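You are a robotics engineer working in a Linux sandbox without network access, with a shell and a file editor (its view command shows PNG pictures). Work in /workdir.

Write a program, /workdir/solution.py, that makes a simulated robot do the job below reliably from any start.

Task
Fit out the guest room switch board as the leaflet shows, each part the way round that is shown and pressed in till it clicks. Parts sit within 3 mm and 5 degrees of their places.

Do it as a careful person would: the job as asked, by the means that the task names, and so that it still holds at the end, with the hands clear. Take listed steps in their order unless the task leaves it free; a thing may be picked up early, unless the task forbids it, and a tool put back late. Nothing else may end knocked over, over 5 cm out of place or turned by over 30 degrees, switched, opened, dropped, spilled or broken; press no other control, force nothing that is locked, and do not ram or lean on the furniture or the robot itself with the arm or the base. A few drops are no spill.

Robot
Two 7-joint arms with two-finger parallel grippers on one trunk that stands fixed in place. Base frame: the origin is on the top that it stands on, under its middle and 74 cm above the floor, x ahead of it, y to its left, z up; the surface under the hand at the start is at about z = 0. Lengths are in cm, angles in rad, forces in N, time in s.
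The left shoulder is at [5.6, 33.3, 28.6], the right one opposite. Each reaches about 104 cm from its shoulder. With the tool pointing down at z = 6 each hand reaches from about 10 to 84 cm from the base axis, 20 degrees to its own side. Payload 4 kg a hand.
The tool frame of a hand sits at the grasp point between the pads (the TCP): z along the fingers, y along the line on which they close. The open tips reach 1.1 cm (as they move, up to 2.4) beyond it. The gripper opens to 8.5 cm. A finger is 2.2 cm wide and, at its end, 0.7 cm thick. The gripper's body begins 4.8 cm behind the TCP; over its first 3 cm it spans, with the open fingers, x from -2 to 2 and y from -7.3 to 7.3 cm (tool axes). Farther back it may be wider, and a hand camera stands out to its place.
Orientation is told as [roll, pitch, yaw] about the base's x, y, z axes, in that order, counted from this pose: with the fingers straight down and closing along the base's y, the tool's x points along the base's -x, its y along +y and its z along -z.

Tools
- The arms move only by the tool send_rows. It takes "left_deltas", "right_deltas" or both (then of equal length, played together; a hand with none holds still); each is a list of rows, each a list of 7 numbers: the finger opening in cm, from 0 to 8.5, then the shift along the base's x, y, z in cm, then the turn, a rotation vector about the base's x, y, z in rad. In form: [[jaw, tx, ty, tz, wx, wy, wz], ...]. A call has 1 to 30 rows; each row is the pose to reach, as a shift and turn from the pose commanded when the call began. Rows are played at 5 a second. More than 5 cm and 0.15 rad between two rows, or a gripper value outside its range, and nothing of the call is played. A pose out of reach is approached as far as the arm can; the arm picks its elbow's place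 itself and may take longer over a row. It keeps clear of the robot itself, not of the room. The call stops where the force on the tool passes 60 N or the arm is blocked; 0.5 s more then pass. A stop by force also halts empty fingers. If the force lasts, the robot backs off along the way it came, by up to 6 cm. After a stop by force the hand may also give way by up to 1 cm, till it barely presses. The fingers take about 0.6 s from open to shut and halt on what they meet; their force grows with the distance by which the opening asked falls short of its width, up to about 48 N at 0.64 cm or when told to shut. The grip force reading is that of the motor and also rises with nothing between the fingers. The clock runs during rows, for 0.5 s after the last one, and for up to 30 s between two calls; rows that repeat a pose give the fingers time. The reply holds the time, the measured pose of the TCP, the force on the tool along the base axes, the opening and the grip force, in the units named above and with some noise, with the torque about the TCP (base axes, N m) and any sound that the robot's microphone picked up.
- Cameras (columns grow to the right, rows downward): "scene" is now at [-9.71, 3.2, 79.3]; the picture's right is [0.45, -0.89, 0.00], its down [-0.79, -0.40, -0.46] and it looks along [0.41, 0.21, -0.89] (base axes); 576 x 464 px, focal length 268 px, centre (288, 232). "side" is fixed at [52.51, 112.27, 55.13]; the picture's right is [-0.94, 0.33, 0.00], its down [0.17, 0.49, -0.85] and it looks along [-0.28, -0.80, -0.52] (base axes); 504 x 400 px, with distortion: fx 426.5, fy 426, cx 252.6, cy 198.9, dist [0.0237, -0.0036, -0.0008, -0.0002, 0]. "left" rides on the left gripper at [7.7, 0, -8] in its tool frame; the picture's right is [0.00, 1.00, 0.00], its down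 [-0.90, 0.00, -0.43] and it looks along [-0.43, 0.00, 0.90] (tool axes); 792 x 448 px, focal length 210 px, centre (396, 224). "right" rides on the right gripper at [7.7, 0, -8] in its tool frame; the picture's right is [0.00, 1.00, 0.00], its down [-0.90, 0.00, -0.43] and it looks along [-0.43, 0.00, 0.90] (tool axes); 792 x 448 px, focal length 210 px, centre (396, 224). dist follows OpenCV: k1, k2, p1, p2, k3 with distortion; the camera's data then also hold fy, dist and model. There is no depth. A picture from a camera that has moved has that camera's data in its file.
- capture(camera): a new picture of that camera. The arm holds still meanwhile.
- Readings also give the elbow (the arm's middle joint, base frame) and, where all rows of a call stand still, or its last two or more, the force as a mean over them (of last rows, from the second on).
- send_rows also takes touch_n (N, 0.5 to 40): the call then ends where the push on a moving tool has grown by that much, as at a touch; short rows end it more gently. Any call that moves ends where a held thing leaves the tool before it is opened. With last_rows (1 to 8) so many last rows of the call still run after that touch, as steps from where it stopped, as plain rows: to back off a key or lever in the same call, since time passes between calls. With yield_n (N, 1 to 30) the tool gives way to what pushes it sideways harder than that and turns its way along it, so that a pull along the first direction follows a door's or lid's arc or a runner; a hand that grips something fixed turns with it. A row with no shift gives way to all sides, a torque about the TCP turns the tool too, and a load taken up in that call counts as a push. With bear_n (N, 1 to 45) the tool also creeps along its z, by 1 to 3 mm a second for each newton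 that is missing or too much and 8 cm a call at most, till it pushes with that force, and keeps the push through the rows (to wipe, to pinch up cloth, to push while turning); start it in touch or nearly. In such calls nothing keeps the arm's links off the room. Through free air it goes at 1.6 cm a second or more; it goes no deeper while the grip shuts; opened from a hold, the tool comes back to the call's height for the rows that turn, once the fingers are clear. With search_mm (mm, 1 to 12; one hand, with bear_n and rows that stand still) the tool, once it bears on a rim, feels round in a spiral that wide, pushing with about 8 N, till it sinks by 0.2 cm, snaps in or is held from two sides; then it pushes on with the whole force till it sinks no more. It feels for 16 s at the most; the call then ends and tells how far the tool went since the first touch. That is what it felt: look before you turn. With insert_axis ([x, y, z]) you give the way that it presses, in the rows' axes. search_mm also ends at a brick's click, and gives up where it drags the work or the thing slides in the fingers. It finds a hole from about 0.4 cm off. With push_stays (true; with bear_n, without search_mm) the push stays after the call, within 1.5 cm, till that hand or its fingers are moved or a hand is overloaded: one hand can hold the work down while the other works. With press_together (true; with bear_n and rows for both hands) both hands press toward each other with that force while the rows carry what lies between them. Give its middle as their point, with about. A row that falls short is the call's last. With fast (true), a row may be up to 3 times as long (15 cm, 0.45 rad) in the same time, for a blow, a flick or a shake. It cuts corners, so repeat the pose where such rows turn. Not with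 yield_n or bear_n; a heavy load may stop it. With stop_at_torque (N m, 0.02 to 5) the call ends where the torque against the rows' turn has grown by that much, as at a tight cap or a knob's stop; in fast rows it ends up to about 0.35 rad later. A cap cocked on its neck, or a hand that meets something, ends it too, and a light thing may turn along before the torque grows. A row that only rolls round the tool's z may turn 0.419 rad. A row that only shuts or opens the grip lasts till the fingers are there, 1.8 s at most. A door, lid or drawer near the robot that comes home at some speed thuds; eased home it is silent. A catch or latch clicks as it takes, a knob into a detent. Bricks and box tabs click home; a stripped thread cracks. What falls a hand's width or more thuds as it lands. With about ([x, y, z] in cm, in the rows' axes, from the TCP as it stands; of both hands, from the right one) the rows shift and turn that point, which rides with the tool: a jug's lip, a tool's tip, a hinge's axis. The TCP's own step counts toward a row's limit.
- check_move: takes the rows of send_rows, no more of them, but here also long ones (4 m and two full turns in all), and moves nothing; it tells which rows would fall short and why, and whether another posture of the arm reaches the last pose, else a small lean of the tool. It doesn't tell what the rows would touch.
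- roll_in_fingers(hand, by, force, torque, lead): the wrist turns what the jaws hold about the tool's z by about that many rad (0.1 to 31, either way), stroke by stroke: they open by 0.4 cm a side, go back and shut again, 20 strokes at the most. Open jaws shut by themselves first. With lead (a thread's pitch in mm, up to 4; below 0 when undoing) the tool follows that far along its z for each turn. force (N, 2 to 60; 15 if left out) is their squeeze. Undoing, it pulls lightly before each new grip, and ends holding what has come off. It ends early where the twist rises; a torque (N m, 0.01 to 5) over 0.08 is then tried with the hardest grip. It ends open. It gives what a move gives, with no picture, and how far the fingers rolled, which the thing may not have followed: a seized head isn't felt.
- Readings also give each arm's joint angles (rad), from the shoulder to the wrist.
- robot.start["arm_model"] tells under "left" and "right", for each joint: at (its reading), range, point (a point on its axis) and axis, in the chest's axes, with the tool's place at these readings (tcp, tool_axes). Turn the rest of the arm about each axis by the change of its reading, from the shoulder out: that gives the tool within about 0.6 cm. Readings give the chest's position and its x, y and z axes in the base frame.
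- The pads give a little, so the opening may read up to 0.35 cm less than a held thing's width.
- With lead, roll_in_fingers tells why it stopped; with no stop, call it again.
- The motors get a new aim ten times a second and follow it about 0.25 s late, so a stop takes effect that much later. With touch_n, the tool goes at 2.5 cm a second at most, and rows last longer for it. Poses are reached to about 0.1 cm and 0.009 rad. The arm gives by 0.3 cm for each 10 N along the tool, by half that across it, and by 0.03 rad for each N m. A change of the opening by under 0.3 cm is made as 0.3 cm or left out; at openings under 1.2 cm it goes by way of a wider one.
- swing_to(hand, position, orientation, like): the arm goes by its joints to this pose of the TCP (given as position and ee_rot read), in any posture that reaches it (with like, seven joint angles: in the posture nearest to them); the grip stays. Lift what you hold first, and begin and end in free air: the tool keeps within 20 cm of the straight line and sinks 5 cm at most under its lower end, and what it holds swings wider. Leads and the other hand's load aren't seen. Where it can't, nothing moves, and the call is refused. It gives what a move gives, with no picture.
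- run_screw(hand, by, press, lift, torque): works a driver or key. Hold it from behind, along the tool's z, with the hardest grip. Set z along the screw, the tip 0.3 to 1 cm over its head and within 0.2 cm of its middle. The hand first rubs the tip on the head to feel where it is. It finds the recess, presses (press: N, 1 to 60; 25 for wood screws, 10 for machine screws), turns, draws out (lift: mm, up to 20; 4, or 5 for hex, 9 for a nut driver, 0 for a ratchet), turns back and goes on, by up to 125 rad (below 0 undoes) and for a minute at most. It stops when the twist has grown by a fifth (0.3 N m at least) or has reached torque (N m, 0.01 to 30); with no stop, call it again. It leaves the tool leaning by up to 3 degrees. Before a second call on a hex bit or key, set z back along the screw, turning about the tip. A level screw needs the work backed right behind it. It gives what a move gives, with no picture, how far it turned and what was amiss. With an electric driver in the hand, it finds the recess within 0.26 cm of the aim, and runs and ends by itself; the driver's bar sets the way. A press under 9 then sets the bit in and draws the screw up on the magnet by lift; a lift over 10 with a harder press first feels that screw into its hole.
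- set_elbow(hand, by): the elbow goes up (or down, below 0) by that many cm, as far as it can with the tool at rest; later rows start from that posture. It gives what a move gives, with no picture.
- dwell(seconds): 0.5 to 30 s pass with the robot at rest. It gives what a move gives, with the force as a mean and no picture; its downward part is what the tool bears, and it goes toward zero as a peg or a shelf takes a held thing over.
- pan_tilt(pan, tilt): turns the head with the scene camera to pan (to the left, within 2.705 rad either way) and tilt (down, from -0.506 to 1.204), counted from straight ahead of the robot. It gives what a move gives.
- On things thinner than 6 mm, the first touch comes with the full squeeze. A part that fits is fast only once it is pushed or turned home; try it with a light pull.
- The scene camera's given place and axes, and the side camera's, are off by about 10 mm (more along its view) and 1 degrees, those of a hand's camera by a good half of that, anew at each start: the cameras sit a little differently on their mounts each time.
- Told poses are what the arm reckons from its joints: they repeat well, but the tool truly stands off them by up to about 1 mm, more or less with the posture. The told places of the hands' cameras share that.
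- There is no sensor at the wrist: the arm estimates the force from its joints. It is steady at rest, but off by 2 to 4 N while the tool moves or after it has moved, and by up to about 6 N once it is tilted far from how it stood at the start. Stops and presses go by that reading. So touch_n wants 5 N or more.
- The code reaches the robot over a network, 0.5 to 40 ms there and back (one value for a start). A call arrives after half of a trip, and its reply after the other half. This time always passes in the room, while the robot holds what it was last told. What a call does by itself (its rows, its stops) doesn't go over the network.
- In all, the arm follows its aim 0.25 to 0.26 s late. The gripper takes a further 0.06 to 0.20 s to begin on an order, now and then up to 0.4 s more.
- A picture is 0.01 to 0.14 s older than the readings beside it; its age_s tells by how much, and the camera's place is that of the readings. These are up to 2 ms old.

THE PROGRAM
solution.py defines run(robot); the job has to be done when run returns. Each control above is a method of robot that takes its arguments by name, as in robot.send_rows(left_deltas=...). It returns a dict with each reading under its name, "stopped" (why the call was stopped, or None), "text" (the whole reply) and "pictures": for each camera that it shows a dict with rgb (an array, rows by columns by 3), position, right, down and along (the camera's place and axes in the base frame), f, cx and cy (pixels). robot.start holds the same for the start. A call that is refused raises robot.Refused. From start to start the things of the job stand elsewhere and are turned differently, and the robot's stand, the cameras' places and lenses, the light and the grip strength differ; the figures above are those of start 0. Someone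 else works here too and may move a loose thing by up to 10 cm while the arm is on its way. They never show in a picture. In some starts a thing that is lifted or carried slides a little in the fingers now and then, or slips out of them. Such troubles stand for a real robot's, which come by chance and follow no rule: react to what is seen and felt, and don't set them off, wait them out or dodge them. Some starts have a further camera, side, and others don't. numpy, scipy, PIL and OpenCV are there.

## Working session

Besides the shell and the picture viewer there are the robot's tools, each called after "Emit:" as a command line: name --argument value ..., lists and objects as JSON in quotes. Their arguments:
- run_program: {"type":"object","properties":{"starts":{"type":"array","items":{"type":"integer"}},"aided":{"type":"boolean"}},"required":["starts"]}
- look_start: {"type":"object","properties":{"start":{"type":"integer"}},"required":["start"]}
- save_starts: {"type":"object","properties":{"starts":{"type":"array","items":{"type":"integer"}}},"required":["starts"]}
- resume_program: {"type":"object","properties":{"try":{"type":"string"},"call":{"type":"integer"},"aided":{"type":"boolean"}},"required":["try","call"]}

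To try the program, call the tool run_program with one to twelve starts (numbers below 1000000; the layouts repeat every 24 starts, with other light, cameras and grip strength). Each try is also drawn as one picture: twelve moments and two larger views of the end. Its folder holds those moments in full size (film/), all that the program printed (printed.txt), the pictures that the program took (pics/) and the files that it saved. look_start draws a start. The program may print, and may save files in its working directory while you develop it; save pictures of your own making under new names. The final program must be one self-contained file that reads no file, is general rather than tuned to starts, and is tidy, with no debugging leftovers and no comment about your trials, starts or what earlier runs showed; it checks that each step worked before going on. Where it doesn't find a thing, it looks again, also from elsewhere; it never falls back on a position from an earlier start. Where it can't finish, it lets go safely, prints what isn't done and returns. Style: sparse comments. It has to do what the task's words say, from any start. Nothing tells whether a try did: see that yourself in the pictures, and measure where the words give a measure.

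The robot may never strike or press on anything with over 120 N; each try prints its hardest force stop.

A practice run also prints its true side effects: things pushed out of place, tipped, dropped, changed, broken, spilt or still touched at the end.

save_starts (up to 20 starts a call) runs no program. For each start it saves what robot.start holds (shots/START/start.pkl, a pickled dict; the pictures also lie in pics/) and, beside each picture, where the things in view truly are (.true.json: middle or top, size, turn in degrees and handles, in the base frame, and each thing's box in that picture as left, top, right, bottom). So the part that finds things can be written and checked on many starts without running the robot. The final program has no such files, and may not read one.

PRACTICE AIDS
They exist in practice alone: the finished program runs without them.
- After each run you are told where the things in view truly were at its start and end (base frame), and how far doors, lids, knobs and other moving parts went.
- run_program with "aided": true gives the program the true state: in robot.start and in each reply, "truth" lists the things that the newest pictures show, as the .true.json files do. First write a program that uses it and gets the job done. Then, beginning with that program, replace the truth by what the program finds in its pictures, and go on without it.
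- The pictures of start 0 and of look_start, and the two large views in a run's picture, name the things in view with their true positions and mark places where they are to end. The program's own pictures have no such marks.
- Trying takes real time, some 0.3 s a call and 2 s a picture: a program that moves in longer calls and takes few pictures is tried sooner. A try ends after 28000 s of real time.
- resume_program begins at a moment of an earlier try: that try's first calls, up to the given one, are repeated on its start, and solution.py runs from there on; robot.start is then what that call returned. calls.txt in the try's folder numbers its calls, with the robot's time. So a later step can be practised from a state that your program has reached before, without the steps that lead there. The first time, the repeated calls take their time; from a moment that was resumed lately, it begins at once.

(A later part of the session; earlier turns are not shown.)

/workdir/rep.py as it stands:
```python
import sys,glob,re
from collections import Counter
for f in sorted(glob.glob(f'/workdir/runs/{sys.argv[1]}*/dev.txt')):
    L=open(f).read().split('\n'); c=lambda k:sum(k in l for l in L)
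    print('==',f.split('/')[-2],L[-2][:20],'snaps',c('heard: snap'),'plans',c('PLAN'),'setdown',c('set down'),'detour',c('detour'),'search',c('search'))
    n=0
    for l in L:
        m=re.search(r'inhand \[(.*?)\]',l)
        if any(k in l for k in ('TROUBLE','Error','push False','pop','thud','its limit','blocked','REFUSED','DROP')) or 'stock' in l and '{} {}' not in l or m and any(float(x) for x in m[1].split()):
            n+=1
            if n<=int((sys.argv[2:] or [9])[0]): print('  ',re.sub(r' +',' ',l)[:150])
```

```bash
cd /workdir && python3 rep.py 016
```

```text
== 016_start26 [765 p134 1014s] rea snaps 19 plans 29 setdown 6 detour 4 search 3
   [72 p21 84s] stock {'neon': 1} {'rocker': 1}
   [305 p62 397s] inhand [-0. -0.12 -0.24 0.12 -0. -0. ] ag 0.646 0.908 0.908
   [474 p89 594s] inhand [-0. 0.07 0.08 0.04 0. 0. ] ag 0.585 0.78 0.78
   [496 p93 623s] inhand [ 0.07 0.12 0.07 0.07 -0.04 0. ] ag 0.658 1.0 1.0
   [512 p96 647s] inhand [-0. -0.19 -0.62 0.06 0. -0. ] ag 0.074 0.964 0.964
   [525 p96 657s] < send_rows stopped in row 1 (right hand): the arm was blocked; the commanded pose is now the measured one
   [525 p96 657s] push False 1.39/0 0.95/-1 0.65/2 0.65/8 0.65/14 0.65/19 0.64/23 0.61/29 0.51/33 0.47/36 0.40/41 0.35/43 side [0. 0.32] [2.3 0.9]
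   [536 p96 666s] push False 1.73/0 1.28/-0 0.81/0 0.47/-2 -0.07/0 -0.52/0 -0.89/-1 side [-0.06 0.06] [2.5 1.9]
   [537 p96 667s] TROUBLE carrier it did not click home
== 016_start27 [1019 p167 1370s] re snaps 20 plans 38 setdown 13 detour 9 search 3
   [181 p41 245s] inhand [-0. 0.09 -0.05 0.06 0. 0. ] ag 0.55 0.721 0.721
   [289 p60 378s] inhand [-0. -0.04 -0.05 0.06 0. -0. ] ag 0.515 0.794 0.794
   [345 p69 466s] TROUBLE outlet stopped in row 15 (right hand): the held thing left the tool; the commanded pose is now the measured one
   [400 p79 553s] inhand [-0.07 -0. -0.41 0. -0.13 -0. ] ag 0.596 0.922 0.922
   [513 p98 696s] inhand [ 0. 0.03 -0.24 0.21 0. -0. ] ag 0.814 0.991 0.991
   [513 p98 696s] TROUBLE chime it has turned in the fingers
   [529 p102 722s] inhand [ 0.21 -0.12 -0.2 -0.01 -0.01 0. ] ag 0.578 0.779 0.779
   [593 p115 821s] inhand [-0. -0.36 -0.19 -0.03 -0. 0. ] ag 0.821 1.0 1.0
   [597 p115 824s] push False 1.43/0 1.00/-2 0.75/4 0.75/17 side [0.02 0.05] [0.4 0.1]
== 016_start34 [888 p172 1398s] rea snaps 15 plans 32 setdown 11 detour 0 search 14
   [198 p44 256s] inhand [ 0. -0.69 -0.27 -0.36 0. 0. ] ag 0.598 0.812 0.812
   [198 p44 256s] TROUBLE rocker it has turned in the fingers
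   [204 p45 269s] inhand [ 0.53 -0.12 0.52 -0.08 -0.35 0. ] ag 0.583 0.802 0.802
   [252 p55 327s] inhand [-0.15 -0. -0.68 -0. 0.04 0. ] ag 0.216 0.744 0.744
   [325 p69 419s] inhand [ 0.1 -0.17 -0.29 0.14 0.08 -0. ] ag 0.625 0.835 0.835
   [447 p88 560s] TROUBLE regulator stopped in row 4 (left hand): the held thing left the tool; the commanded pose is now the measured one
   [474 p94 606s] inhand [ 0. 0. -0.34 0. 0. 0. ] ag 0.31 0.588 0.701
   [496 p97 630s] TROUBLE aerial stopped in row 13 (left hand): the held thing left the tool; the commanded pose is now the measured one
   [522 p103 679s] inhand [ 0.1 -0.17 -0.07 0.01 0.01 -0. ] ag 0.533 0.833 0.833
== 016_start39 [698 p120 884s] real snaps 18 plans 26 setdown 6 detour 1 search 1
   [67 p21 74s] stock {'neon': 1} {'rocker': 1}
   [284 p59 374s] inhand [-0.01 0.02 0.28 0.13 0.07 -0. ] ag 0.398 0.635 0.635
   [297 p62 393s] inhand [-0.05 0.08 -0.16 0.12 0.07 -0. ] ag 0.721 0.941 0.941
   [310 p65 408s] inhand [-0. 0. -0.13 0.04 0. -0. ] ag 0.495 0.759 0.759
   [472 p91 624s] inhand [ 0. 0. -0.08 0. 0. 0. ] ag 0.333 0.579 0.657
   [535 p102 710s] inhand [-0. -0.47 -0.26 -0.04 0. 0. ] ag 0.611 1.0 1.0
   [542 p102 714s] push False 1.40/0 0.90/2 0.63/4 0.63/16 0.63/31 0.62/43 0.53/49 side [-0. -0.01] [ 1.8 -0.9]
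   [557 p102 727s] push False 1.77/0 1.32/1 0.87/0 0.40/1 0.12/6 0.09/17 0.07/30 0.07/44 0.10/50 side [ 0.01 -0.05] [-1.5 8.7]
   [570 p105 743s] inhand [-0. -0.01 -0.03 0.1 -0. -0. ] ag 0.562 0.812 0.812
== 016_start4 [1208 p196 1409s] re snaps 18 plans 39 setdown 9 detour 4 search 6
   [80 p24 111s] inhand [ 0. 0. -0.16 0. 0. 0. ] ag 0.351 0.674 0.672
   [172 p40 214s] inhand [ 0. 0. -0.53 0. 0. 0. ] ag 0.246 0.589 0.643
   [238 p52 283s] inhand [-0.08 0. -0.26 0. 0.02 0. ] ag 0.395 0.936 0.936
   [274 p59 326s] inhand [ 0.08 -0.13 -0.32 0.16 0.09 -0. ] ag 0.644 0.833 0.833
   [287 p62 340s] inhand [ 0. -0.17 -0.14 -0.04 -0. -0. ] ag 0.575 0.792 0.792
   [393 p78 472s] TROUBLE regulator the arm fell short
   [398 p79 485s] inhand [-0.2 0.03 -0.5 0.01 0.08 0. ] ag 0.126 0.729 0.729
   [484 p94 592s] inhand [-0. -0.23 -0.37 -0.1 -0. 0. ] ag 0.397 0.831 0.831
   [499 p96 621s] TROUBLE carrier stopped in row 15 (left hand): the held thing left the tool; the commanded pose is now the measured one
== 016_start46 [793 p155 1079s] rea snaps 15 plans 38 setdown 21 detour 10 search 1
   [152 p36 197s] inhand [ 0. 0. -0.4 0. 0. 0. ] ag 0.25 0.599 0.574
   [282 p56 363s] inhand [ 0. 0.54 0.19 0.08 -0. 0. ] ag 0.0 1.0 1.0
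   [296 p58 387s] TROUBLE neon stopped in row 5 (left hand): the held thing left the tool; the commanded pose is now the measured one
   [321 p64 426s] inhand [ 0. 0.11 -0.21 -0.04 0. 0. ] ag 0.663 0.942 0.942
   [340 p67 463s] inhand [-0.11 -0. -0.25 -0. 0.18 -0. ] ag 0.566 0.918 0.918
   [446 p85 594s] inhand [ 0. 0. -0.24 0. 0. 0. ] ag 0.164 0.839 0.856
   [524 p97 683s] inhand [ 0. 0. -0.21 0. 0. 0. ] ag 0.325 0.626 0.672
   [579 p107 769s] inhand [ 0. 0.08 -0.08 0.12 -0. -0. ] ag 0.611 1.0 1.0
   [579 p107 769s] TROUBLE carrier it has turned in the fingers
== 016_start53 [822 p170 1149s] rea snaps 15 plans 42 setdown 22 detour 5 search 5
   [369 p79 539s] inhand [ 0.13 0. -0.28 0. 0.14 0. ] ag 0.547 0.88 0.88
   [405 p86 579s] inhand [ 0. -0.15 -0.14 -0.03 -0. -0. ] ag 0.545 0.716 0.716
   [581 p116 799s] inhand [-0.19 0. -0.3 -0. -0.06 -0. ] ag 0.627 0.962 0.962
   [595 p119 824s] inhand [ 0.21 -0. -0.31 -0. -0.07 0. ] ag 0.81 1.0 1.0
   [608 p122 843s] inhand [ 0.15 0. -0.22 0. -0.09 -0. ] ag 0.621 1.0 1.0
   [621 p125 861s] inhand [ 0.21 0. -0.29 0. -0.06 0. ] ag 0.759 0.983 0.983
   [634 p128 879s] inhand [ 0.22 0. -0.31 -0. -0.1 -0. ] ag 0.759 0.983 0.983
   [647 p131 898s] inhand [ 0.2 0. -0.29 0. -0.08 0. ] ag 0.603 0.983 0.983
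   [673 p137 933s] inhand [ 0.18 -0. -0.25 -0. -0.08 -0. ] ag 0.793 1.0 1.0
```

```bash
cd /workdir && wc -l src/*.py && ls
```

```text
  143 src/a_geom.py
   61 src/b_kit.py
  179 src/c_view.py
  278 src/d_arm.py
  383 src/e_sight.py
  108 src/f_room.py
  195 src/g_plan.py
  165 src/h_job.py
  343 src/i_fit.py
 1855 total
__pycache__
cal0.py
d2.py
dev_wrap.py
dims.py
ed.py
geo.py
lib.py
mk.sh
mount0.pkl
pics
rep.py
runs
shots
solution.py
src
st.py
start0
t0.py
t1.py
t2.py
t3.py
tr.py
v
x1.py
x2.py
x3.py
xlib.py
xr.py
xt.py
```

```bash
cd /workdir && cat src/a_geom.py src/b_kit.py src/c_view.py
```

```text
"""Fit out the guest room switch board as its leaflet shows. Lengths in cm, angles in rad."""
import itertools
from collections import Counter, namedtuple
from contextlib import suppress
from functools import lru_cache

import cv2
import numpy as np
from numpy.linalg import inv, norm
from scipy.optimize import least_squares
from scipy.spatial import ConvexHull
from scipy.spatial.transform import Rotation

X, Y, Z = np.eye(3)
RANDOM = np.random.default_rng(0)


# ---------------------------------------------------------------- poses

def turn(vector):
    return cv2.Rodrigues(np.asarray(vector, float))[0]


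def turn_vector(R):
    return Rotation.from_matrix(R[:3, :3]).as_rotvec()


def pose(place=(0, 0, 0), R=np.eye(3)):
    T = np.eye(4)
    T[:3, :3], T[:3, 3] = R[:3, :3], place
    return T


def shifted(T, by):
    return pose(T[:3, 3] + by, T)


def nudged(T, step):
    """T shifted by step[:3] and turned about its own origin by step[3:]."""
    return pose(T[:3, 3] + step[:3], turn(step[3:]) @ T[:3, :3])


def difference(A, B):
    return np.r_[A[:3, 3] - B[:3, 3], turn_vector(A[:3, :3] @ B[:3, :3].T)]


def apply(T, points):
    return np.asarray(points) @ T[:3, :3].T + T[:3, 3]


def unit(v):
    return v / np.maximum(norm(v, axis=-1, keepdims=True), 1e-9)


def wrap(angle):
    return (angle + np.pi) % (2 * np.pi) - np.pi


def heading(v):
    return np.arctan2(v[1], v[0])


def bearing(angle):
    return np.array([np.cos(angle), np.sin(angle), 0.0])


def grid(*axes):
    return np.array(list(itertools.product(*axes)), float)


# ---------------------------------------------------------------- shapes

def prism(outline, z0, z1, material, slope=0.0):
    outline = np.asarray(outline, float)
    foot = np.c_[outline, np.full(len(outline), z0)]
    return foot, np.c_[outline, z1 + slope * outline[:, 1]], material


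def box(width, length, z0, z1, material, x=0.0, y=0.0, slope=0.0):
    outline = np.array([[-1, -1], [1, -1], [1, 1], [-1, 1]]) * [width / 2, length / 2]
    return prism(outline + [x, y], z0, z1, material, slope)


def disc(radius, z0, z1, material, x=0.0, y=0.0):
    a = np.linspace(0, 2 * np.pi, 24 if radius > 0.6 else 12, endpoint=False)
    outline = np.c_[np.cos(a), np.sin(a)] * radius / np.sqrt(np.cos(a[1] / 2))
    return prism(outline + [x, y], z0, z1, material)


class Shape:
    """A union of convex prisms; holes and printed marks are very thin ones."""

    def __init__(self, *solids, spacing=0.22):
        self.hulls = [np.vstack(s[:2]) for s in solids]
        self.corners = np.vstack(self.hulls)
        self.low, self.high = self.corners.min(0), self.corners.max(0)
        self.middle = (self.low + self.high) / 2
        normals, offsets, self.first, self.material, edges = [], [], [], [], []
        for foot, top, material in solids:
            n = len(foot)
            sides = unit(np.cross(np.roll(foot, -1, 0) - foot, Z))
            up = unit(np.cross(top[1] - top[0], top[2] - top[1]))
            self.first.append(len(normals))
            normals += [*sides, -Z, up]
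            offsets += [*(sides * foot).sum(1), -foot[0, 2], up @ top[0]]
            self.material += [material] * (n + 2)
            for i in range(n):
                j = (i + 1) % n
                edges.append((top[i], top[j], up, sides[i], 0))
                if top[i, 2] - foot[i, 2] > 0.5 or foot[i, 2] < 0:
                    edges.append((foot[i], foot[j], -Z, sides[i], 0))
                if top[i, 2] - foot[i, 2] > 0.5:
                    edges.append((foot[i], top[i], sides[i - 1], sides[i], n > 4))
        self.normals, self.offsets = np.array(normals), np.array(offsets)
        self.owner = np.searchsorted(self.first, np.arange(len(normals)), 'right') - 1
        samples = []
        for a, b, left, right, smooth in edges:
            n = max(1, int(norm(b - a) / spacing))
            samples += [np.r_[a + (b - a) * t, unit(b - a), left, right, smooth]
                        for t in np.arange(1, n + 1) / (n + 1)]
        self.samples = np.array(samples)

    def cast(self, eye, rays):
        """Where along each ray the shape is first hit, and which face (-1: none)."""
        rate = (rays @ self.normals.T).astype(np.float32)
        rate[np.abs(rate) < 1e-9] = 1e-9
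        t = (self.offsets - self.normals @ eye).astype(np.float32) / rate
        entering = np.where(rate < 0, t, -np.inf)
        enter = np.maximum.reduceat(entering, self.first, axis=1)
        leave = np.minimum.reduceat(np.where(rate > 0, t, np.inf), self.first, axis=1)
        enter[(enter > leave) | (enter < 0)] = np.inf
        depth = enter.min(1)
        face = np.where(self.owner == enter.argmin(1)[:, None], entering, -np.inf).argmax(1)
        return depth, np.where(np.isfinite(depth), face, -1)

    def edges_seen(self, eye):
        """Points on the edges and outlines in sight of the eye, with their directions."""
        s = self.samples
        sight = unit(eye - s[:, :3])
        a, b = (s[:, 6:9] * sight).sum(1), (s[:, 9:12] * sight).sum(1)
        s = s[np.where(s[:, 12] > 0, a * b < 0, np.maximum(a, b) > 0)]
        s = s[self.cast(eye, s[:, :3] - eye)[0] > 0.997]
        return s[:, :3], s[:, 3:6]


# ---------------------------------------------------------------- the kit

PITCH, ROW, BOARD_TOP = 2.45, 3.6, 3.8
SHOULDER, FACE, INK = 1.8, 2.78, 0.004


def module(bays, material, *extras):
    wider = (bays - 1) * PITCH
    return Shape(box(1.89 + wider, 3.58, 0.14, SHOULDER, 'black'),
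                 box(2.33 + wider, 4.46, SHOULDER, FACE, material), *extras)


def paddle(material):
    return box(1.75, 3.36, FACE, 2.98, material, slope=0.065)


def spot(radius, x, y):
    return disc(radius, FACE, FACE + INK, 'ink', x, y)


def surround():
    corners = np.array([[-1, -1], [1, -1], [1, 1], [-1, 1], [-1, -1]]) / 2
    outer, inner = corners * [26.18, 14.95], corners * [22.13, 11.85]
    return Shape(*[prism([outer[i], outer[i + 1], inner[i + 1], inner[i]], 0, 0.86, 'wood')
                   for i in range(4)], spacing=0.5)


SHAPES = {
    'rocker': module(1, 'white', paddle('white'),
                     box(1.06, 0.43, 2.9, 2.98 + INK, 'red', y=1.12, slope=0.065)),
    'neon': module(1, 'white', disc(0.39, FACE, 3.33, 'amber')),
    'outlet': module(2, 'white', spot(0.37, 0, 1.12), spot(0.27, 0.96, -0.53),
                     spot(0.27, -0.96, -0.53)),
    'fuse holder': module(1, 'grey', box(1.04, 2.44, FACE, FACE + INK, 'black')),
    'regulator': module(2, 'white', disc(0.3, FACE, 3.62, 'metal'),
                        *[spot(0.09 + 0.024 * i, *1.78 * bearing(np.radians(210 - 40 * i))[:2])
                          for i in range(7)]),
    'aerial': module(1, 'black', disc(0.48, FACE, 3.29, 'metal')),
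    'chime': module(1, 'blue', paddle('blue')),
    'carrier': Shape(box(0.99, 2.38, 0, 0.9, 'brass'), box(1.45, 3.14, 0.9, 2.14, 'green')),
    'lens': Shape(disc(0.74, 0, 1.12, 'red')),
    'knob': Shape(disc(1.28, 0, 1.2, 'brown')),
    'frame': surround(),
}

# What goes where, in the order of the leaflet's steps: (kind, bays from the middle, row).
MODULES = [('rocker', i, 1) for i in range(4, -4, -1)] + [
    ('neon', -4, 1), ('outlet', 0.5, -1), ('outlet', 3.5, -1), ('fuse holder', -4, -1),
    ('regulator', -2.5, -1), ('aerial', 2, -1), ('chime', -1, -1)]
MODULAR = {kind for kind, _, _ in MODULES}
WIDE = ('outlet', 'regulator')
MARKED = ('rocker', 'chime') + WIDE
LOOKALIKES = (('rocker', 'neon'), WIDE)
ROUND = ('lens', 'knob')

# The board's origin is the middle of its top; its y points to the edge marked TOP.
BOARD = Shape(box(26.2, 15.0, -BOARD_TOP, 0, 'cream'),
              *[box(1.94 + PITCH * (kind in WIDE), 3.64, 0, INK, 'black', i * PITCH, row * ROW)
                for kind, i, row in MODULES], spacing=0.45)


# ---------------------------------------------------------------- pictures

def tip_length(opening):
    """How far the finger tips reach beyond the TCP."""
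    return 2.42 - 5.7 + np.sqrt(5.7 ** 2 - (opening / 2 - 0.6) ** 2)


def hand_blocks(opening):
    """The gripper as convex blocks (their corners, in tool axes)."""
    w, tip = opening / 2, tip_length(opening)
    finger = [grid((-1.1, 1.1), (w - 0.05, w + 0.7), (tip, tip - 3.8)),
              grid((-0.8, 0.8), (w + 0.6, w + 1.4), (tip - 0.5, tip - 4)),
              grid((-1.5, 1.5), (w + 0.1, w + 2.0), (tip - 3.7, tip - 5.5)),
              np.r_[grid((-1.5, 1.5), (w + 1.5, w + 3.4), (tip - 4.3, tip - 5.5)),
                    grid((-1.5, 1.5), (3, 7.3), (-9,))],
              np.r_[grid((-2, 2), (w + 0.1, w + 1.6), (tip - 5,)), grid((-2, 2), (0.6, 2.4), (-9,))]]
    return finger + [b * [1, -1, 1] for b in finger] + [grid((-3.8, 3.8), (-4, 4), (-5.5, -10))]


class View:
    """A picture and where it was taken from."""

    def __init__(self, picture, arm=None, links=()):
        self.rgb = cv2.GaussianBlur(np.asarray(picture['rgb'], np.float32), (0, 0), 0.65)
        axes = np.column_stack([picture['right'], picture['down'], picture['along']])
        self.told = pose(picture['position'], Rotation.from_matrix(axes).as_matrix())
        self.f, self.centre = picture['f'], np.array([picture['cx'], picture['cy']]) - 0.5
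        self.arm, self.links, self.opening = arm, links, arm and arm.opening
        self.place()

    def place(self):
        """Take the camera's pose from the arm's calibration as it now stands."""
        self.T = self.arm.camera_pose(self.told) if self.arm else self.told
        self.eye, self.inverse = self.T[:3, 3], inv(self.T)
        blocks = list(self.links)
        if self.arm:
            self.tool = self.T @ inv(CAMERA @ self.arm.mount)
            blocks += [apply(self.tool, b) for b in hand_blocks(self.opening)]
        self.blocked = self.cover(blocks, 2)

    def project(self, points):
        q = apply(self.inverse, points)
        return q[..., :2] / np.maximum(q[..., 2:], 0.05) * self.f + self.centre

    def rays(self, pixels):
        q = (np.asarray(pixels) - self.centre) / self.f
        return np.concatenate([q, np.ones(q.shape[:-1] + (1,))], -1) @ self.T[:3, :3].T

    def ground(self, pixels, z=0.0):
        rays = self.rays(pixels)
        return self.eye + rays * (z - self.eye[2]) / np.minimum(rays[..., 2:], -1e-3)

    def overlooks(self, point):
        """Whether the point is seen steeply enough to tell a part there."""
        return norm(self.eye - point) < min(48, 1.65 * self.eye[2])

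    def cover(self, blocks, grow=0):
        """The pixels that convex blocks take up."""
        mask = np.zeros(self.rgb.shape[:2], np.uint8)
        for corners in blocks:
            depth = apply(self.inverse, corners)[:, 2] - 1.0
            front = depth > 0
            if front.any():
                a, b = corners[front, None], corners[None, ~front]
                share = depth[front, None] / (depth[front, None] - depth[None, ~front])
                cuts = (a + (b - a) * share[..., None]).reshape(-1, 3)
                pixels = np.round(self.project(np.r_[corners[front], cuts])).astype(np.int32)
                cv2.fillConvexPoly(mask, cv2.convexHull(pixels), 1)
        return cv2.dilate(mask, np.ones((2 * grow + 1,) * 2, np.uint8)) > 0


def sample(image, pixels, outside=0):
    pixels = np.clip(pixels, -1e4, 1e4).astype(np.float32)
    return cv2.remap(np.asarray(image, np.float32), pixels[..., 0], pixels[..., 1],
                     cv2.INTER_LINEAR, borderValue=(outside,) * 4)


def match_plan(view, z, near, reach, half, pattern, yaws, cell=0.25, light=None):
    """Find a light and dark pattern in the level plane at z. Gives its score and pose."""
    def lattice(hx, hy):
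        x, y = np.meshgrid(np.arange(-hx, hx + 1e-6, cell), np.arange(-hy, hy + 1e-6, cell))
        return np.stack([x, y, 0 * x], -1)

    template = pattern(lattice(*half)).astype(np.float32)
    plane = lattice(half[0] + reach, half[1] + reach)
    light, best = view.rgb[..., 0] if light is None else light * 1.0, (-np.inf, None)
    level = float(np.median(light[~view.blocked]))
    light = np.where(view.blocked, level, light)
    for yaw in yaws:
        T = pose([near[0], near[1], z], turn(Z * yaw))
        seen = sample(light, view.project(apply(T, plane)), level)
        _, score, _, at = cv2.minMaxLoc(cv2.matchTemplate(seen, template, cv2.TM_CCOEFF_NORMED))
        if score > best[0]:
            best = score, T @ pose([at[0] * cell - reach, at[1] * cell - reach, 0])
    return best


def board_pattern(points):
    eye = Z * 1e3
    face = BOARD.cast(eye, points.reshape(-1, 3) - eye)[1].reshape(points.shape[:2])
    return np.where(face < 0, 0.45, BOARD.owner[face] == 0)


def frame_pattern(points):
    eye = Z * 1e3
    return SHAPES['frame'].cast(eye, points.reshape(-1, 3) - eye)[1].reshape(points.shape[:2]) >= 0


def leaflet_pattern(points):
    return (points[..., 0] > 0) & (np.abs(points[..., 1]) < 21)


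# ---------------------------------------------------------------- fitting edges

def find_edges(view, shape, T, reach, hidden=None):
    """Pair the shape's edges with the picture's: points, pixels, normals, weights."""
    eye = apply(inv(T), view.eye)
    points, along = shape.edges_seen(eye)
    pixels = view.project(apply(T, points))
    tangent = unit(view.project(apply(T, points + 0.01 * along)) - pixels)
    normal = tangent[:, ::-1] * [-1, 1]
    steps = np.arange(-reach - 1, reach + 1.01, 0.5)
    lines = pixels[:, None] + steps[:, None] * normal[:, None]
    blocked = view.blocked if hidden is None else view.blocked | hidden
    free = sample(blocked, lines, 1).max(1) < 0.1
    colour = sum(sample(view.rgb, lines + k * tangent[:, None]) for k in (-1, 0, 1)) / 3
    slope = colour[:, 2:] - colour[:, :-2]
    strength = norm(slope, axis=2)

    # An edge between two materials has to have their contrast, the right way round.
    sides = []
    for k in (-1.0, 1.0):
        face = shape.cast(eye, view.rays(pixels + k * normal) @ T[:3, :3])[1]
        sides.append(np.array([LIGHTNESS.get(m, np.nan) for m in shape.material] + [0])[face])
    rising = np.nan_to_num(sides[1] - sides[0])
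    strength[(slope.sum(2) * rising[:, None] < 0) & (np.abs(rising) > 1)[:, None]] *= 0.1

    before, peak, after = strength[:, :-2], strength[:, 1:-1], strength[:, 2:]
    merit = peak * ((peak >= before) & (peak > after)) / (1 + (steps[2:-2] / reach) ** 2)
    i, k = np.arange(len(points)), merit.argmax(1)
    a, b, c = before[i, k], peak[i, k], after[i, k]
    offset = steps[k + 2] + 0.25 * (a - c) / np.minimum(a - 2 * b + c, -1e-6)
    weight = np.clip((b - 4) / 16, 0, 1) * (merit[i, k] > 0)
    found = pixels + np.clip(offset, -reach, reach)[:, None] * normal
    return points[free], found[free], normal[free], weight[free]


LIGHTNESS = {'white': 1, 'cream': 1, 'grey': 0, 'black': -2, 'ink': -2}
ON_TABLE = np.eye(6)[[0, 1, 5]]
ANY_WAY = np.eye(6)


def fit(views, shape, T, freedom, reaches=(4, 3, 2, 1.5), hidden=None, doubt=(1.0, 0.5)):
    """Refine a pose along the given freedoms. Also gives the share of edges that agree."""
    hidden = hidden or [None] * len(views)
    prior = freedom / np.repeat(doubt, 3)
    moved, agreement = np.zeros(len(freedom)), 0.0
    for reach in reaches:
        pairs = [find_edges(v, shape, T, reach, h) for v, h in zip(views, hidden)]
        weight = np.concatenate([p[3] for p in pairs])
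        if weight.sum() < 5:
            return T, 0.0

        def misfit(T):
            return np.concatenate([((v.project(apply(T, points)) - found) * normal).sum(1)
                                   for v, (points, found, normal, _) in zip(views, pairs)])

        r = misfit(T)
        J = np.column_stack([(misfit(nudged(T, 1e-4 * f)) - r) / 1e-4 for f in freedom])
        x = np.zeros(len(freedom))
        for scale in np.geomspace(reach, max(0.35, reach / 5), 6):
            w = weight / (1 + ((r + J @ x) / scale) ** 2)
            stiff = prior @ prior.T
            x = -np.linalg.solve(J.T * w @ J + stiff, J.T * w @ r + stiff @ moved)
        T, moved = nudged(T, x @ freedom), moved + x
        agreement = np.mean((np.abs(r + J @ x) < 0.8) & (weight > 0.1))
    return T, agreement
```

```bash
cd /workdir && cat src/d_arm.py src/f_room.py
```

```text
# ---------------------------------------------------------------- arms

TOOL_DOWN = np.diag([-1.0, 1.0, -1.0])
CAMERA = pose([7.7, 0, -8], turn(-0.4449 * Y) @ turn(np.pi / 2 * Z))
UPPER_ARM, FOREARM, HAND = 42.08, 31.44, 30.95
SAG = 0.12


class Trouble(Exception):
    """A step did not work out."""


def downward(yaw, lean=(0, 0, 0)):
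    return turn(lean) @ turn(Z * yaw) @ TOOL_DOWN


def rod(a, b, radius):
    axis = unit(b - a)
    u = unit(np.cross(axis, [0.3, 0.9, 0.1]))
    ring = radius * np.array([turn(axis * t) @ u for t in np.arange(10) * np.pi / 5])
    return np.r_[a + ring, b + ring]


@lru_cache(None)
def hand_points(opening):
    """Points all over the fingers, then those of the rest of the hand, in tool axes."""
    w, tip = opening / 2, tip_length(opening)
    across = np.linspace(-1.1, 1.1, 5)
    finger = np.r_[grid(across, (w, w + 0.7), tip - np.arange(0, 3.7, 0.6)),
                   grid((-0.8, 0, 0.8), (w + 1.35,), tip - np.arange(0.6, 3.7, 1.0))]
    knuckle, crank = np.array([w + 3.2, tip - 4.8]), np.array([6.25 + 0.2 * w, -6 - 0.5 * w])
    outline = [(w + 1.9, tip - 3.9), knuckle, (knuckle + crank) / 2, crank, crank - [0, 1.2]]
    links = np.r_[[(x, *point) for x in (-1.4, 0, 1.4) for point in outline],
                  grid((-2, 0, 2), (w, w + 1.3), (tip - 4.2,)), grid((-2, 0, 2), (0, 2.5), (-5.5,))]
    body = [rod(-Z * z, -Z * (z + 3), r) for z, r in ((7, 4.2), (13, 4.3), (19, 4.5), (26, 5.5), (32, 6))]
    cameras = [grid((6.3, 9.9), (-2.2, 0, 2.2), (-7.3, -11)), grid((7.2,), (-4.7, 0, 4.7), (-13, -16))]
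    return np.r_[finger, finger * [1, -1, 1]], np.vstack([links, links * [1, -1, 1], *body, *cameras])


class Arm:
    def __init__(self, rig, side):
        self.rig, self.side = rig, side
        self.sign = 1 if side == 'left' else -1
        foot = rig.robot.start['arm_model'][side]['point'][0]
        self.shoulder = np.array([foot[0], foot[1], rig.robot.start['chest position'][2]])
        self.mount, self.offset = np.eye(4), np.zeros(3)
        told = self.told()
        self.camera_bias = rig.robot.start['pictures'][side]['position'] - (told @ CAMERA)[:3, 3]
        self.aim, self.jaw = told, min(self.opening, 8.5)
        self.part, self.held, self.load = None, None, np.zeros((0, 3))

    def reading(self, name):
        return np.array(self.rig.reply[f'{self.side}_{name}'], float)

    @property
    def opening(self):
        return float(self.reading('opening'))

    @property
    def force(self):
        return self.reading('ft_force')[2]

    def told(self):
        R = Rotation.from_euler('xyz', self.reading('ee_rot')).as_matrix() @ TOOL_DOWN
        return pose(self.reading('position'), R)

    @property
    def tool(self):
        return shifted(self.told(), self.offset)

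    @property
    def goal(self):
        return shifted(self.aim, self.offset)

    def camera_pose(self, told):
        return shifted(told, self.offset - self.camera_bias) @ self.mount

    def links(self, with_hand):
        """The arm as convex blocks."""
        tool, elbow = self.tool, self.reading('elbow')
        wrist = apply(tool, -HAND * Z)
        blocks = [rod(self.shoulder * [1, 1, 0], self.shoulder - 13 * Z, 5.3),
                  rod(self.shoulder - 13 * Z, self.shoulder + 5 * Z, 7.2),
                  rod(self.shoulder, elbow, 7.2), rod(elbow, wrist, 6.5)]
        if with_hand:
            blocks.append(apply(tool, np.vstack(hand_points(8.5))))
        return blocks

    # A posture is (azimuth, shoulder, elbow, three wrist angles) with the elbow on top.

    def posture(self, T, flipped=False):
        v = apply(T, -HAND * Z) - self.shoulder
        cosine = (v @ v - UPPER_ARM ** 2 - FOREARM ** 2) / (2 * UPPER_ARM * FOREARM)
        elbow = np.arccos(np.clip(cosine, -1, 1))
        lift = np.arctan2(norm(v[:2]), v[2]) - np.arctan2(
            FOREARM * np.sin(elbow), UPPER_ARM + FOREARM * np.cos(elbow))
        M = (turn(Z * heading(v)) @ turn(Y * (lift + elbow))).T @ T[:3, :3] * [-1, -1, 1]
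        a, b, c = heading(M[:, 2]), np.arccos(np.clip(M[2, 2], -1, 1)), np.arctan2(M[2, 1], -M[2, 0])
        if flipped:
            a, b, c = wrap(a + np.pi), -b, wrap(c + np.pi)
        return np.array([heading(v), lift, elbow, a, b, c])

    def pose_at(self, q):
        upper = turn(Z * q[0]) @ turn(Y * q[1])
        fore = upper @ turn(Y * q[2])
        R = fore @ turn(Z * q[3]) @ turn(Y * q[4]) @ turn(Z * q[5]) * [-1, -1, 1]
        return pose(self.shoulder + UPPER_ARM * upper[:, 2] + FOREARM * fore[:, 2] + HAND * R[:, 2], R)

    def postures(self, T):
        both = self.posture(T), self.posture(T, True)
        return [q for q in both if abs(q[0]) < 2.6 and 0.4 < q[2] < 2.49 and abs(q[3]) < 2.3
                and abs(q[4]) < 1.95 and abs(q[5]) < 2.95]

    def strain(self, T):
        """0 for an easy pose, more near the joints' ends, infinite out of reach."""
        return min([max(0, q[2] - 2.4) * 4 + max(0, 0.7 - q[2]) * 2 + max(0, abs(q[5]) - 2.6) * 2
                    + max(0, 0.25 - abs(q[4])) * 3 for q in self.postures(T)], default=np.inf)

    def rows(self, poses, jaw):
        rows, last = [], np.zeros(3)
        for T in poses:
            step = difference(T, self.goal)
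            last = min(step[3:], step[3:] - 2 * np.pi * unit(step[3:]), key=lambda v: norm(v - last))
            rows.append(np.r_[jaw, step[:3], last].tolist())
        return rows

    def send(self, poses, jaw=None, pressing=False, **options):
        """Play one row for each pose."""
        self.jaw = self.jaw if jaw is None else float(np.clip(jaw, 0, 8.5))
        options[f'{self.side}_deltas'] = self.rows(poses, self.jaw)
        reply = self.rig.call('send_rows', **options)
        self.aim = shifted(poses[-1], -self.offset)
        lag = difference(self.told(), self.aim)
        if reply['stopped'] or not pressing and (norm(lag[:3]) > 0.25 or norm(lag[3:]) > 0.02):
            self.aim = self.told()
        elif not pressing:
            self.aim = nudged(self.aim, 0.25 * lag)
        return reply

    def follow(self, poses, jaw=None, step=4.0, **options):
        """Move through the poses. Gives the last reply; a stop ends the move."""
        dense = [self.goal]
        for T in poses:
            start, d = dense[-1], difference(T, dense[-1])
            n = int(max(norm(d[:3]) / step, norm(d[3:]) / 0.125)) + 1
            dense += [nudged(start, d * i / n) for i in range(1, n + 1)]
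        dense = dense[1:]
        while True:
            n = 1
            while n < min(30, len(dense)) and norm(difference(dense[n], self.goal)[3:]) < 1.9:
                n += 1
            reply, dense = self.send(dense[:n], jaw, **options), dense[n:]
            if reply['stopped'] or not dense:
                return reply
            gap = difference(dense[0], self.goal)
            if norm(gap[:3]) > 4.9 or norm(gap[3:]) > 0.148:
                raise Trouble('the arm fell short')

    def move(self, poses, jaw=None, step=4.0):
        """Move through free air."""
        reply = self.follow(poses, jaw, step)
        if reply['stopped'] or norm(difference(self.tool, poses[-1])[:3]) > 0.5:
            raise Trouble(reply['stopped'] or 'the arm fell short')
        if self.part and self.opening < 0.4:
            raise Trouble('it slipped out of the fingers')

    def take(self, part, held):
        self.part, self.held = part, held
        points = apply(held, part.shape.samples[::3, :3])
        self.load = points - SAG * norm(points, axis=1, keepdims=True) * self.tool[2, :3]

    def ease_off(self):
        lag = difference(self.tool, self.goal)
        if norm(lag[:3]) > 0.15:
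            self.send([shifted(self.goal, 0.9 * lag[:3])], pressing=True)

    def release(self, play):
        """Open the fingers a little and lift them clear."""
        self.ease_off()
        if play:
            self.send([self.goal], self.opening + play, pressing=True)
        self.part, self.load = None, np.zeros((0, 3))
        self.follow([shifted(self.goal, 5 * Z)], step=1.5)

    def route(self, stops, target, room, points):
        """Up, through the postures above everything in the room, and down to the target."""
        way = [self.goal] + [self.pose_at(q) for a, b in zip(stops, stops[1:])
                             for q in np.linspace(a, b, max(int(np.abs(b - a).max() / 0.18), 3) + 1)[1:]]
        way[-1] = target
        heights = np.array([T[2, 3] for T in way])
        swept = np.array([apply(T, points) for T in way])
        needed = heights + room.lift_needed(swept)
        needed[1:-1] = np.maximum.reduce([needed[:-2] - 1, needed[1:-1], needed[2:] - 1])
        lifts = np.maximum(needed, np.linspace(heights[0], heights[-1], len(way))) - heights
        gaps = room.tall_distance(swept + lifts[:, None, None] * Z).min(1)
        if lifts.max() < 22 and gaps.min() > min(0.6, gaps[0] - 0.1, gaps[-1] - 0.1):
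            return [shifted(T, lift * Z) for T, lift in zip(way, lifts)] + [target]

    def detours(self, q0, ends, target):
        """Ways round that stop at two postures, the short ones first."""
        found = []
        for q1 in ends * (300 // max(len(ends), 1)):
            stops = [q0]
            for shares in np.sort(RANDOM.uniform(-0.5, 1.5, (2, 3)).clip(0, 1), 0):
                q = q0 + (q1 - q0) * shares[[0, 0, 0, 1, 1, 2]]
                T = shifted(self.pose_at(q), RANDOM.normal(0, 6, 3))
                T[2, 3] = max(self.goal[2, 3], target[2, 3]) + RANDOM.uniform(0, 4)
                stops += sorted(self.postures(T), key=lambda p: norm(p - q))[:1]
            found.append(stops + [q1])
        return sorted(found, key=lambda stops: norm(np.diff(stops, axis=0) * [3, 3, 3, 1, 1, 1], axis=1).sum())

    def routes(self, target, room, jaw):
        points = np.vstack([*hand_points(round(max(jaw, self.opening), 1)), self.load])
        wrist = self.reading('joint angles')[4:] * [self.sign, 1, self.sign]
        starts = [self.posture(self.goal, flipped) for flipped in (False, True)]
        for q in starts:
            q[3:] = wrist + wrap(q[3:] - wrist)
        q0 = min(starts, key=lambda q: norm(q[3:] - wrist))
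        ends = sorted(self.postures(target), key=lambda q: norm(q - q0) + 3 * abs(q[3]))
        yield from filter(None, (self.route([q0, q1], target, room, points) for q1 in ends))
        LOG('  detour')  #DEV
        yield from filter(None, (self.route(stops, target, room, points) for stops in self.detours(q0, ends, target)))

    def in_reach(self, way, then):
        poses = way[:-1:len(way) // 28 + 1] + [way[-1], *then]
        reply = self.rig.call('check_move', **{f'{self.side}_deltas': self.rows(poses, self.jaw)})
        return 'fall short' not in reply['text']

    def raise_elbow(self):
        across = unit(np.cross(Z, apply(self.tool, -HAND * Z) - self.shoulder))
        if abs((self.reading('elbow') - self.shoulder) @ across) > 9:
            self.rig.call('set_elbow', hand=self.side, by=20)
            self.aim = self.told()

    def travel(self, target, room, jaw=None, then=()):
        """Go to the target through free air; the poses in then must be in reach from there."""
        jaw = self.jaw if jaw is None else jaw
        for way in itertools.islice(self.routes(target, room, jaw), 8):
            if self.in_reach(way, then):
                self.move(way, jaw)
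                return self.raise_elbow()
        raise OutOfReach('the place is out of reach')

    def look(self):
        return self.rig.look(self.side)


class OutOfReach(Trouble):
    """Nothing moved."""


class Rig:
    """The robot, its latest readings and what it has heard."""

    def __init__(self, robot):
        self.robot, self.reply, self.clicks, self.pops = robot, robot.start, 0, 0
        self.arms = {side: Arm(self, side) for side in ('left', 'right')}

    def call(self, name, **arguments):
        try:
            reply = getattr(self.robot, name)(**arguments)
        except self.robot.Refused as refusal:
            raise Trouble(str(refusal)) from None
        if 'left_position' in reply:
            self.reply = reply
        heard = str(reply.get('heard'))
        self.clicks += 'snap' in heard or 'click' in heard
        self.pops += 'pop' in heard
        return reply

    def view(self, camera, picture):
        links = [b for side, arm in self.arms.items() for b in arm.links(side != camera)]
        return View(picture, self.arms.get(camera), links)

    def look(self, camera):
        return self.view(camera, self.call('capture', camera=camera)['pictures'][camera])


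# ---------------------------------------------------------------- the room

PLAN = grid(np.arange(-25, 95), np.arange(-90, 130), (0,)).reshape(120, 220, 3)
LUGS = [grid((side * 13.1, side * 15.7), (-1.4, 1.4), (-BOARD_TOP, 0.7 - BOARD_TOP)) for side in (-1, 1)]


def box_distance(points, T, corners):
    """Distance from the box that spans the corners, which are given in T's axes."""
    q = apply(inv(T), points)
    q = np.maximum(q - corners.max(0), corners.min(0) - q)
    return norm(np.maximum(q, 0), axis=-1) + np.minimum(q.max(-1), 0)


def on_plan(chart, points):
    cells = np.clip(np.round(points - PLAN[0, 0])[..., :2], 0, np.array(chart.shape) - 1).astype(int)
    return chart[cells[..., 0], cells[..., 1]]


def depth_inside(chart):
    return cv2.distanceTransform(chart.astype(np.uint8), cv2.DIST_L2, 5)


class Room:
    """Where things are, and what the hands have to keep clear of."""

    def __init__(self, board, leaflet, shoulders):
        self.board, self.leaflet, self.shoulders = board, leaflet, shoulders
        self.next_leaflet = leaflet @ pose(-42 * Y)
        self.loose, self.fitted = [], []
        self.bare, self.clutter = np.zeros(PLAN.shape[:2], bool), np.zeros(PLAN.shape[:2])

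    def stock(self):
        return Counter(part.kind for part in self.loose)

    def ours(self, point):
        """Whether a point is on the board's part of the table; the other kit lies before the right arm."""
        return point[1] > self.shoulders[1][1] + 13

    def fixtures(self):
        """The board's lugs, the leaflets with their props and the head's post, as blocks."""
        leaflet = np.r_[grid((-0.6, 17), (-21.5, 21.5), (-0.6, 0.2)), grid((14.1,), (-21.5, 21.5), (26,))]
        return [*apply(self.board, LUGS), apply(self.leaflet, leaflet), apply(self.next_leaflet, leaflet),
                rod(0 * Z, 25 * Z, 5)]

    def open_bays(self):
        holes = [apply(self.board, hull) for hull in BOARD.hulls[1:]]
        return [h for h in holes if all(norm((p.middle - h.mean(0))[:2]) > 1 for p in self.fitted)]

    def chart(self, views):
        """Note where the table is bare, and guess generous heights for the unknown things on it."""
        for view in views:
            plain = (view.usual > -2.5) & view.table & ~view.fixed & ~view.board
            plain = cv2.erode(plain.astype(np.uint8), np.ones((3, 3), np.uint8))
            self.bare |= (sample(plain, view.project(PLAN)) > 0.9) & (norm(PLAN - view.eye, axis=2) < 70)
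        table = np.zeros(self.bare.shape, np.uint8)
        cv2.fillConvexPoly(table, cv2.convexHull(np.argwhere(self.bare)[:, ::-1].astype(np.int32)), 1)
        unknown = (depth_inside(table) > 3) & ~self.bare & (self.low_distance(PLAN) > 1.5)
        depth = depth_inside(unknown & (self.tall_distance(PLAN) > 3))
        self.clutter = (2 + 2.3 * depth) * (depth > 0) * (cv2.dilate(depth, np.ones((5, 5))) > 2.5)

    def low_distance(self, points, without=None):
        """From the board and the parts."""
        boxes = [(self.board, corners) for corners in (BOARD.hulls[0], *LUGS)]
        for part in self.loose + self.fitted:
            if part is not without:
                whole = part.kind != 'frame' and part not in self.fitted
                boxes += [(part.T, c) for c in ([part.shape.corners] if whole else part.shape.hulls[:4])]
        flat = points.reshape(-1, 3)
        low, high = flat.min(0) - 3, flat.max(0) + 3
        distance = np.full(points.shape[:-1], 3.0)
        for T, corners in boxes:
            placed = apply(T, corners)
            if (placed.max(0) > low).all() and (placed.min(0) < high).all():
                distance = np.minimum(distance, box_distance(points, T, corners))
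        return distance

    def tall_distance(self, points):
        """From the leaning leaflets, the wall behind them and the robot's own posts."""
        distance = self.leaflet[0, 3] + 18 - points[..., 0]
        for leaflet in (self.leaflet, self.next_leaflet):
            x, y, z = np.moveaxis(apply(inv(leaflet), points), -1, 0)
            distance = np.minimum(distance, np.maximum(0.49 * z - 0.87 * x, np.abs(y) - 21))
        for post in (*self.shoulders, 0 * Z):
            radius = np.clip(points[..., 2] - 9, 4.8, 7)
            distance = np.minimum(distance, norm(points[..., :2] - post[:2], axis=-1) - radius)
        return distance

    def clearance(self, points, without=None):
        """The least distance from anything but the table."""
        clutter = on_plan(self.clutter, points)
        low = points[points[:, 2] < max(10, points[:, 2].min() + 1)]
        return min(self.low_distance(low, without).min(), self.tall_distance(points).min() - 0.4,
                   np.where(clutter > 0, points[:, 2] - clutter, 3).min())

    def lift_needed(self, points):
        """By how much each set of points has to rise to pass over everything."""
        heights = on_plan(self.clutter, points).clip(4.8)
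        for leaflet in (self.leaflet, self.next_leaflet):
            x, y, _ = np.moveaxis(apply(inv(leaflet), points), -1, 0)
            heights = np.maximum(heights, (np.abs(y) < 22) * (2.3 + 1.78 * x))
        tall = [(self.board, BOARD.hulls[0], 7.2)] + [
            (np.eye(4), p.corners * [1, 1, 0], p.corners[:, 2].max() + 1.2) for p in self.loose]
        for T, corners, height in tall:
            if height > 5:
                heights = np.maximum(heights, height * (box_distance(points * [1, 1, 0], T, corners) < 4))
        return (heights - points[..., 2]).max(-1).clip(0)
```

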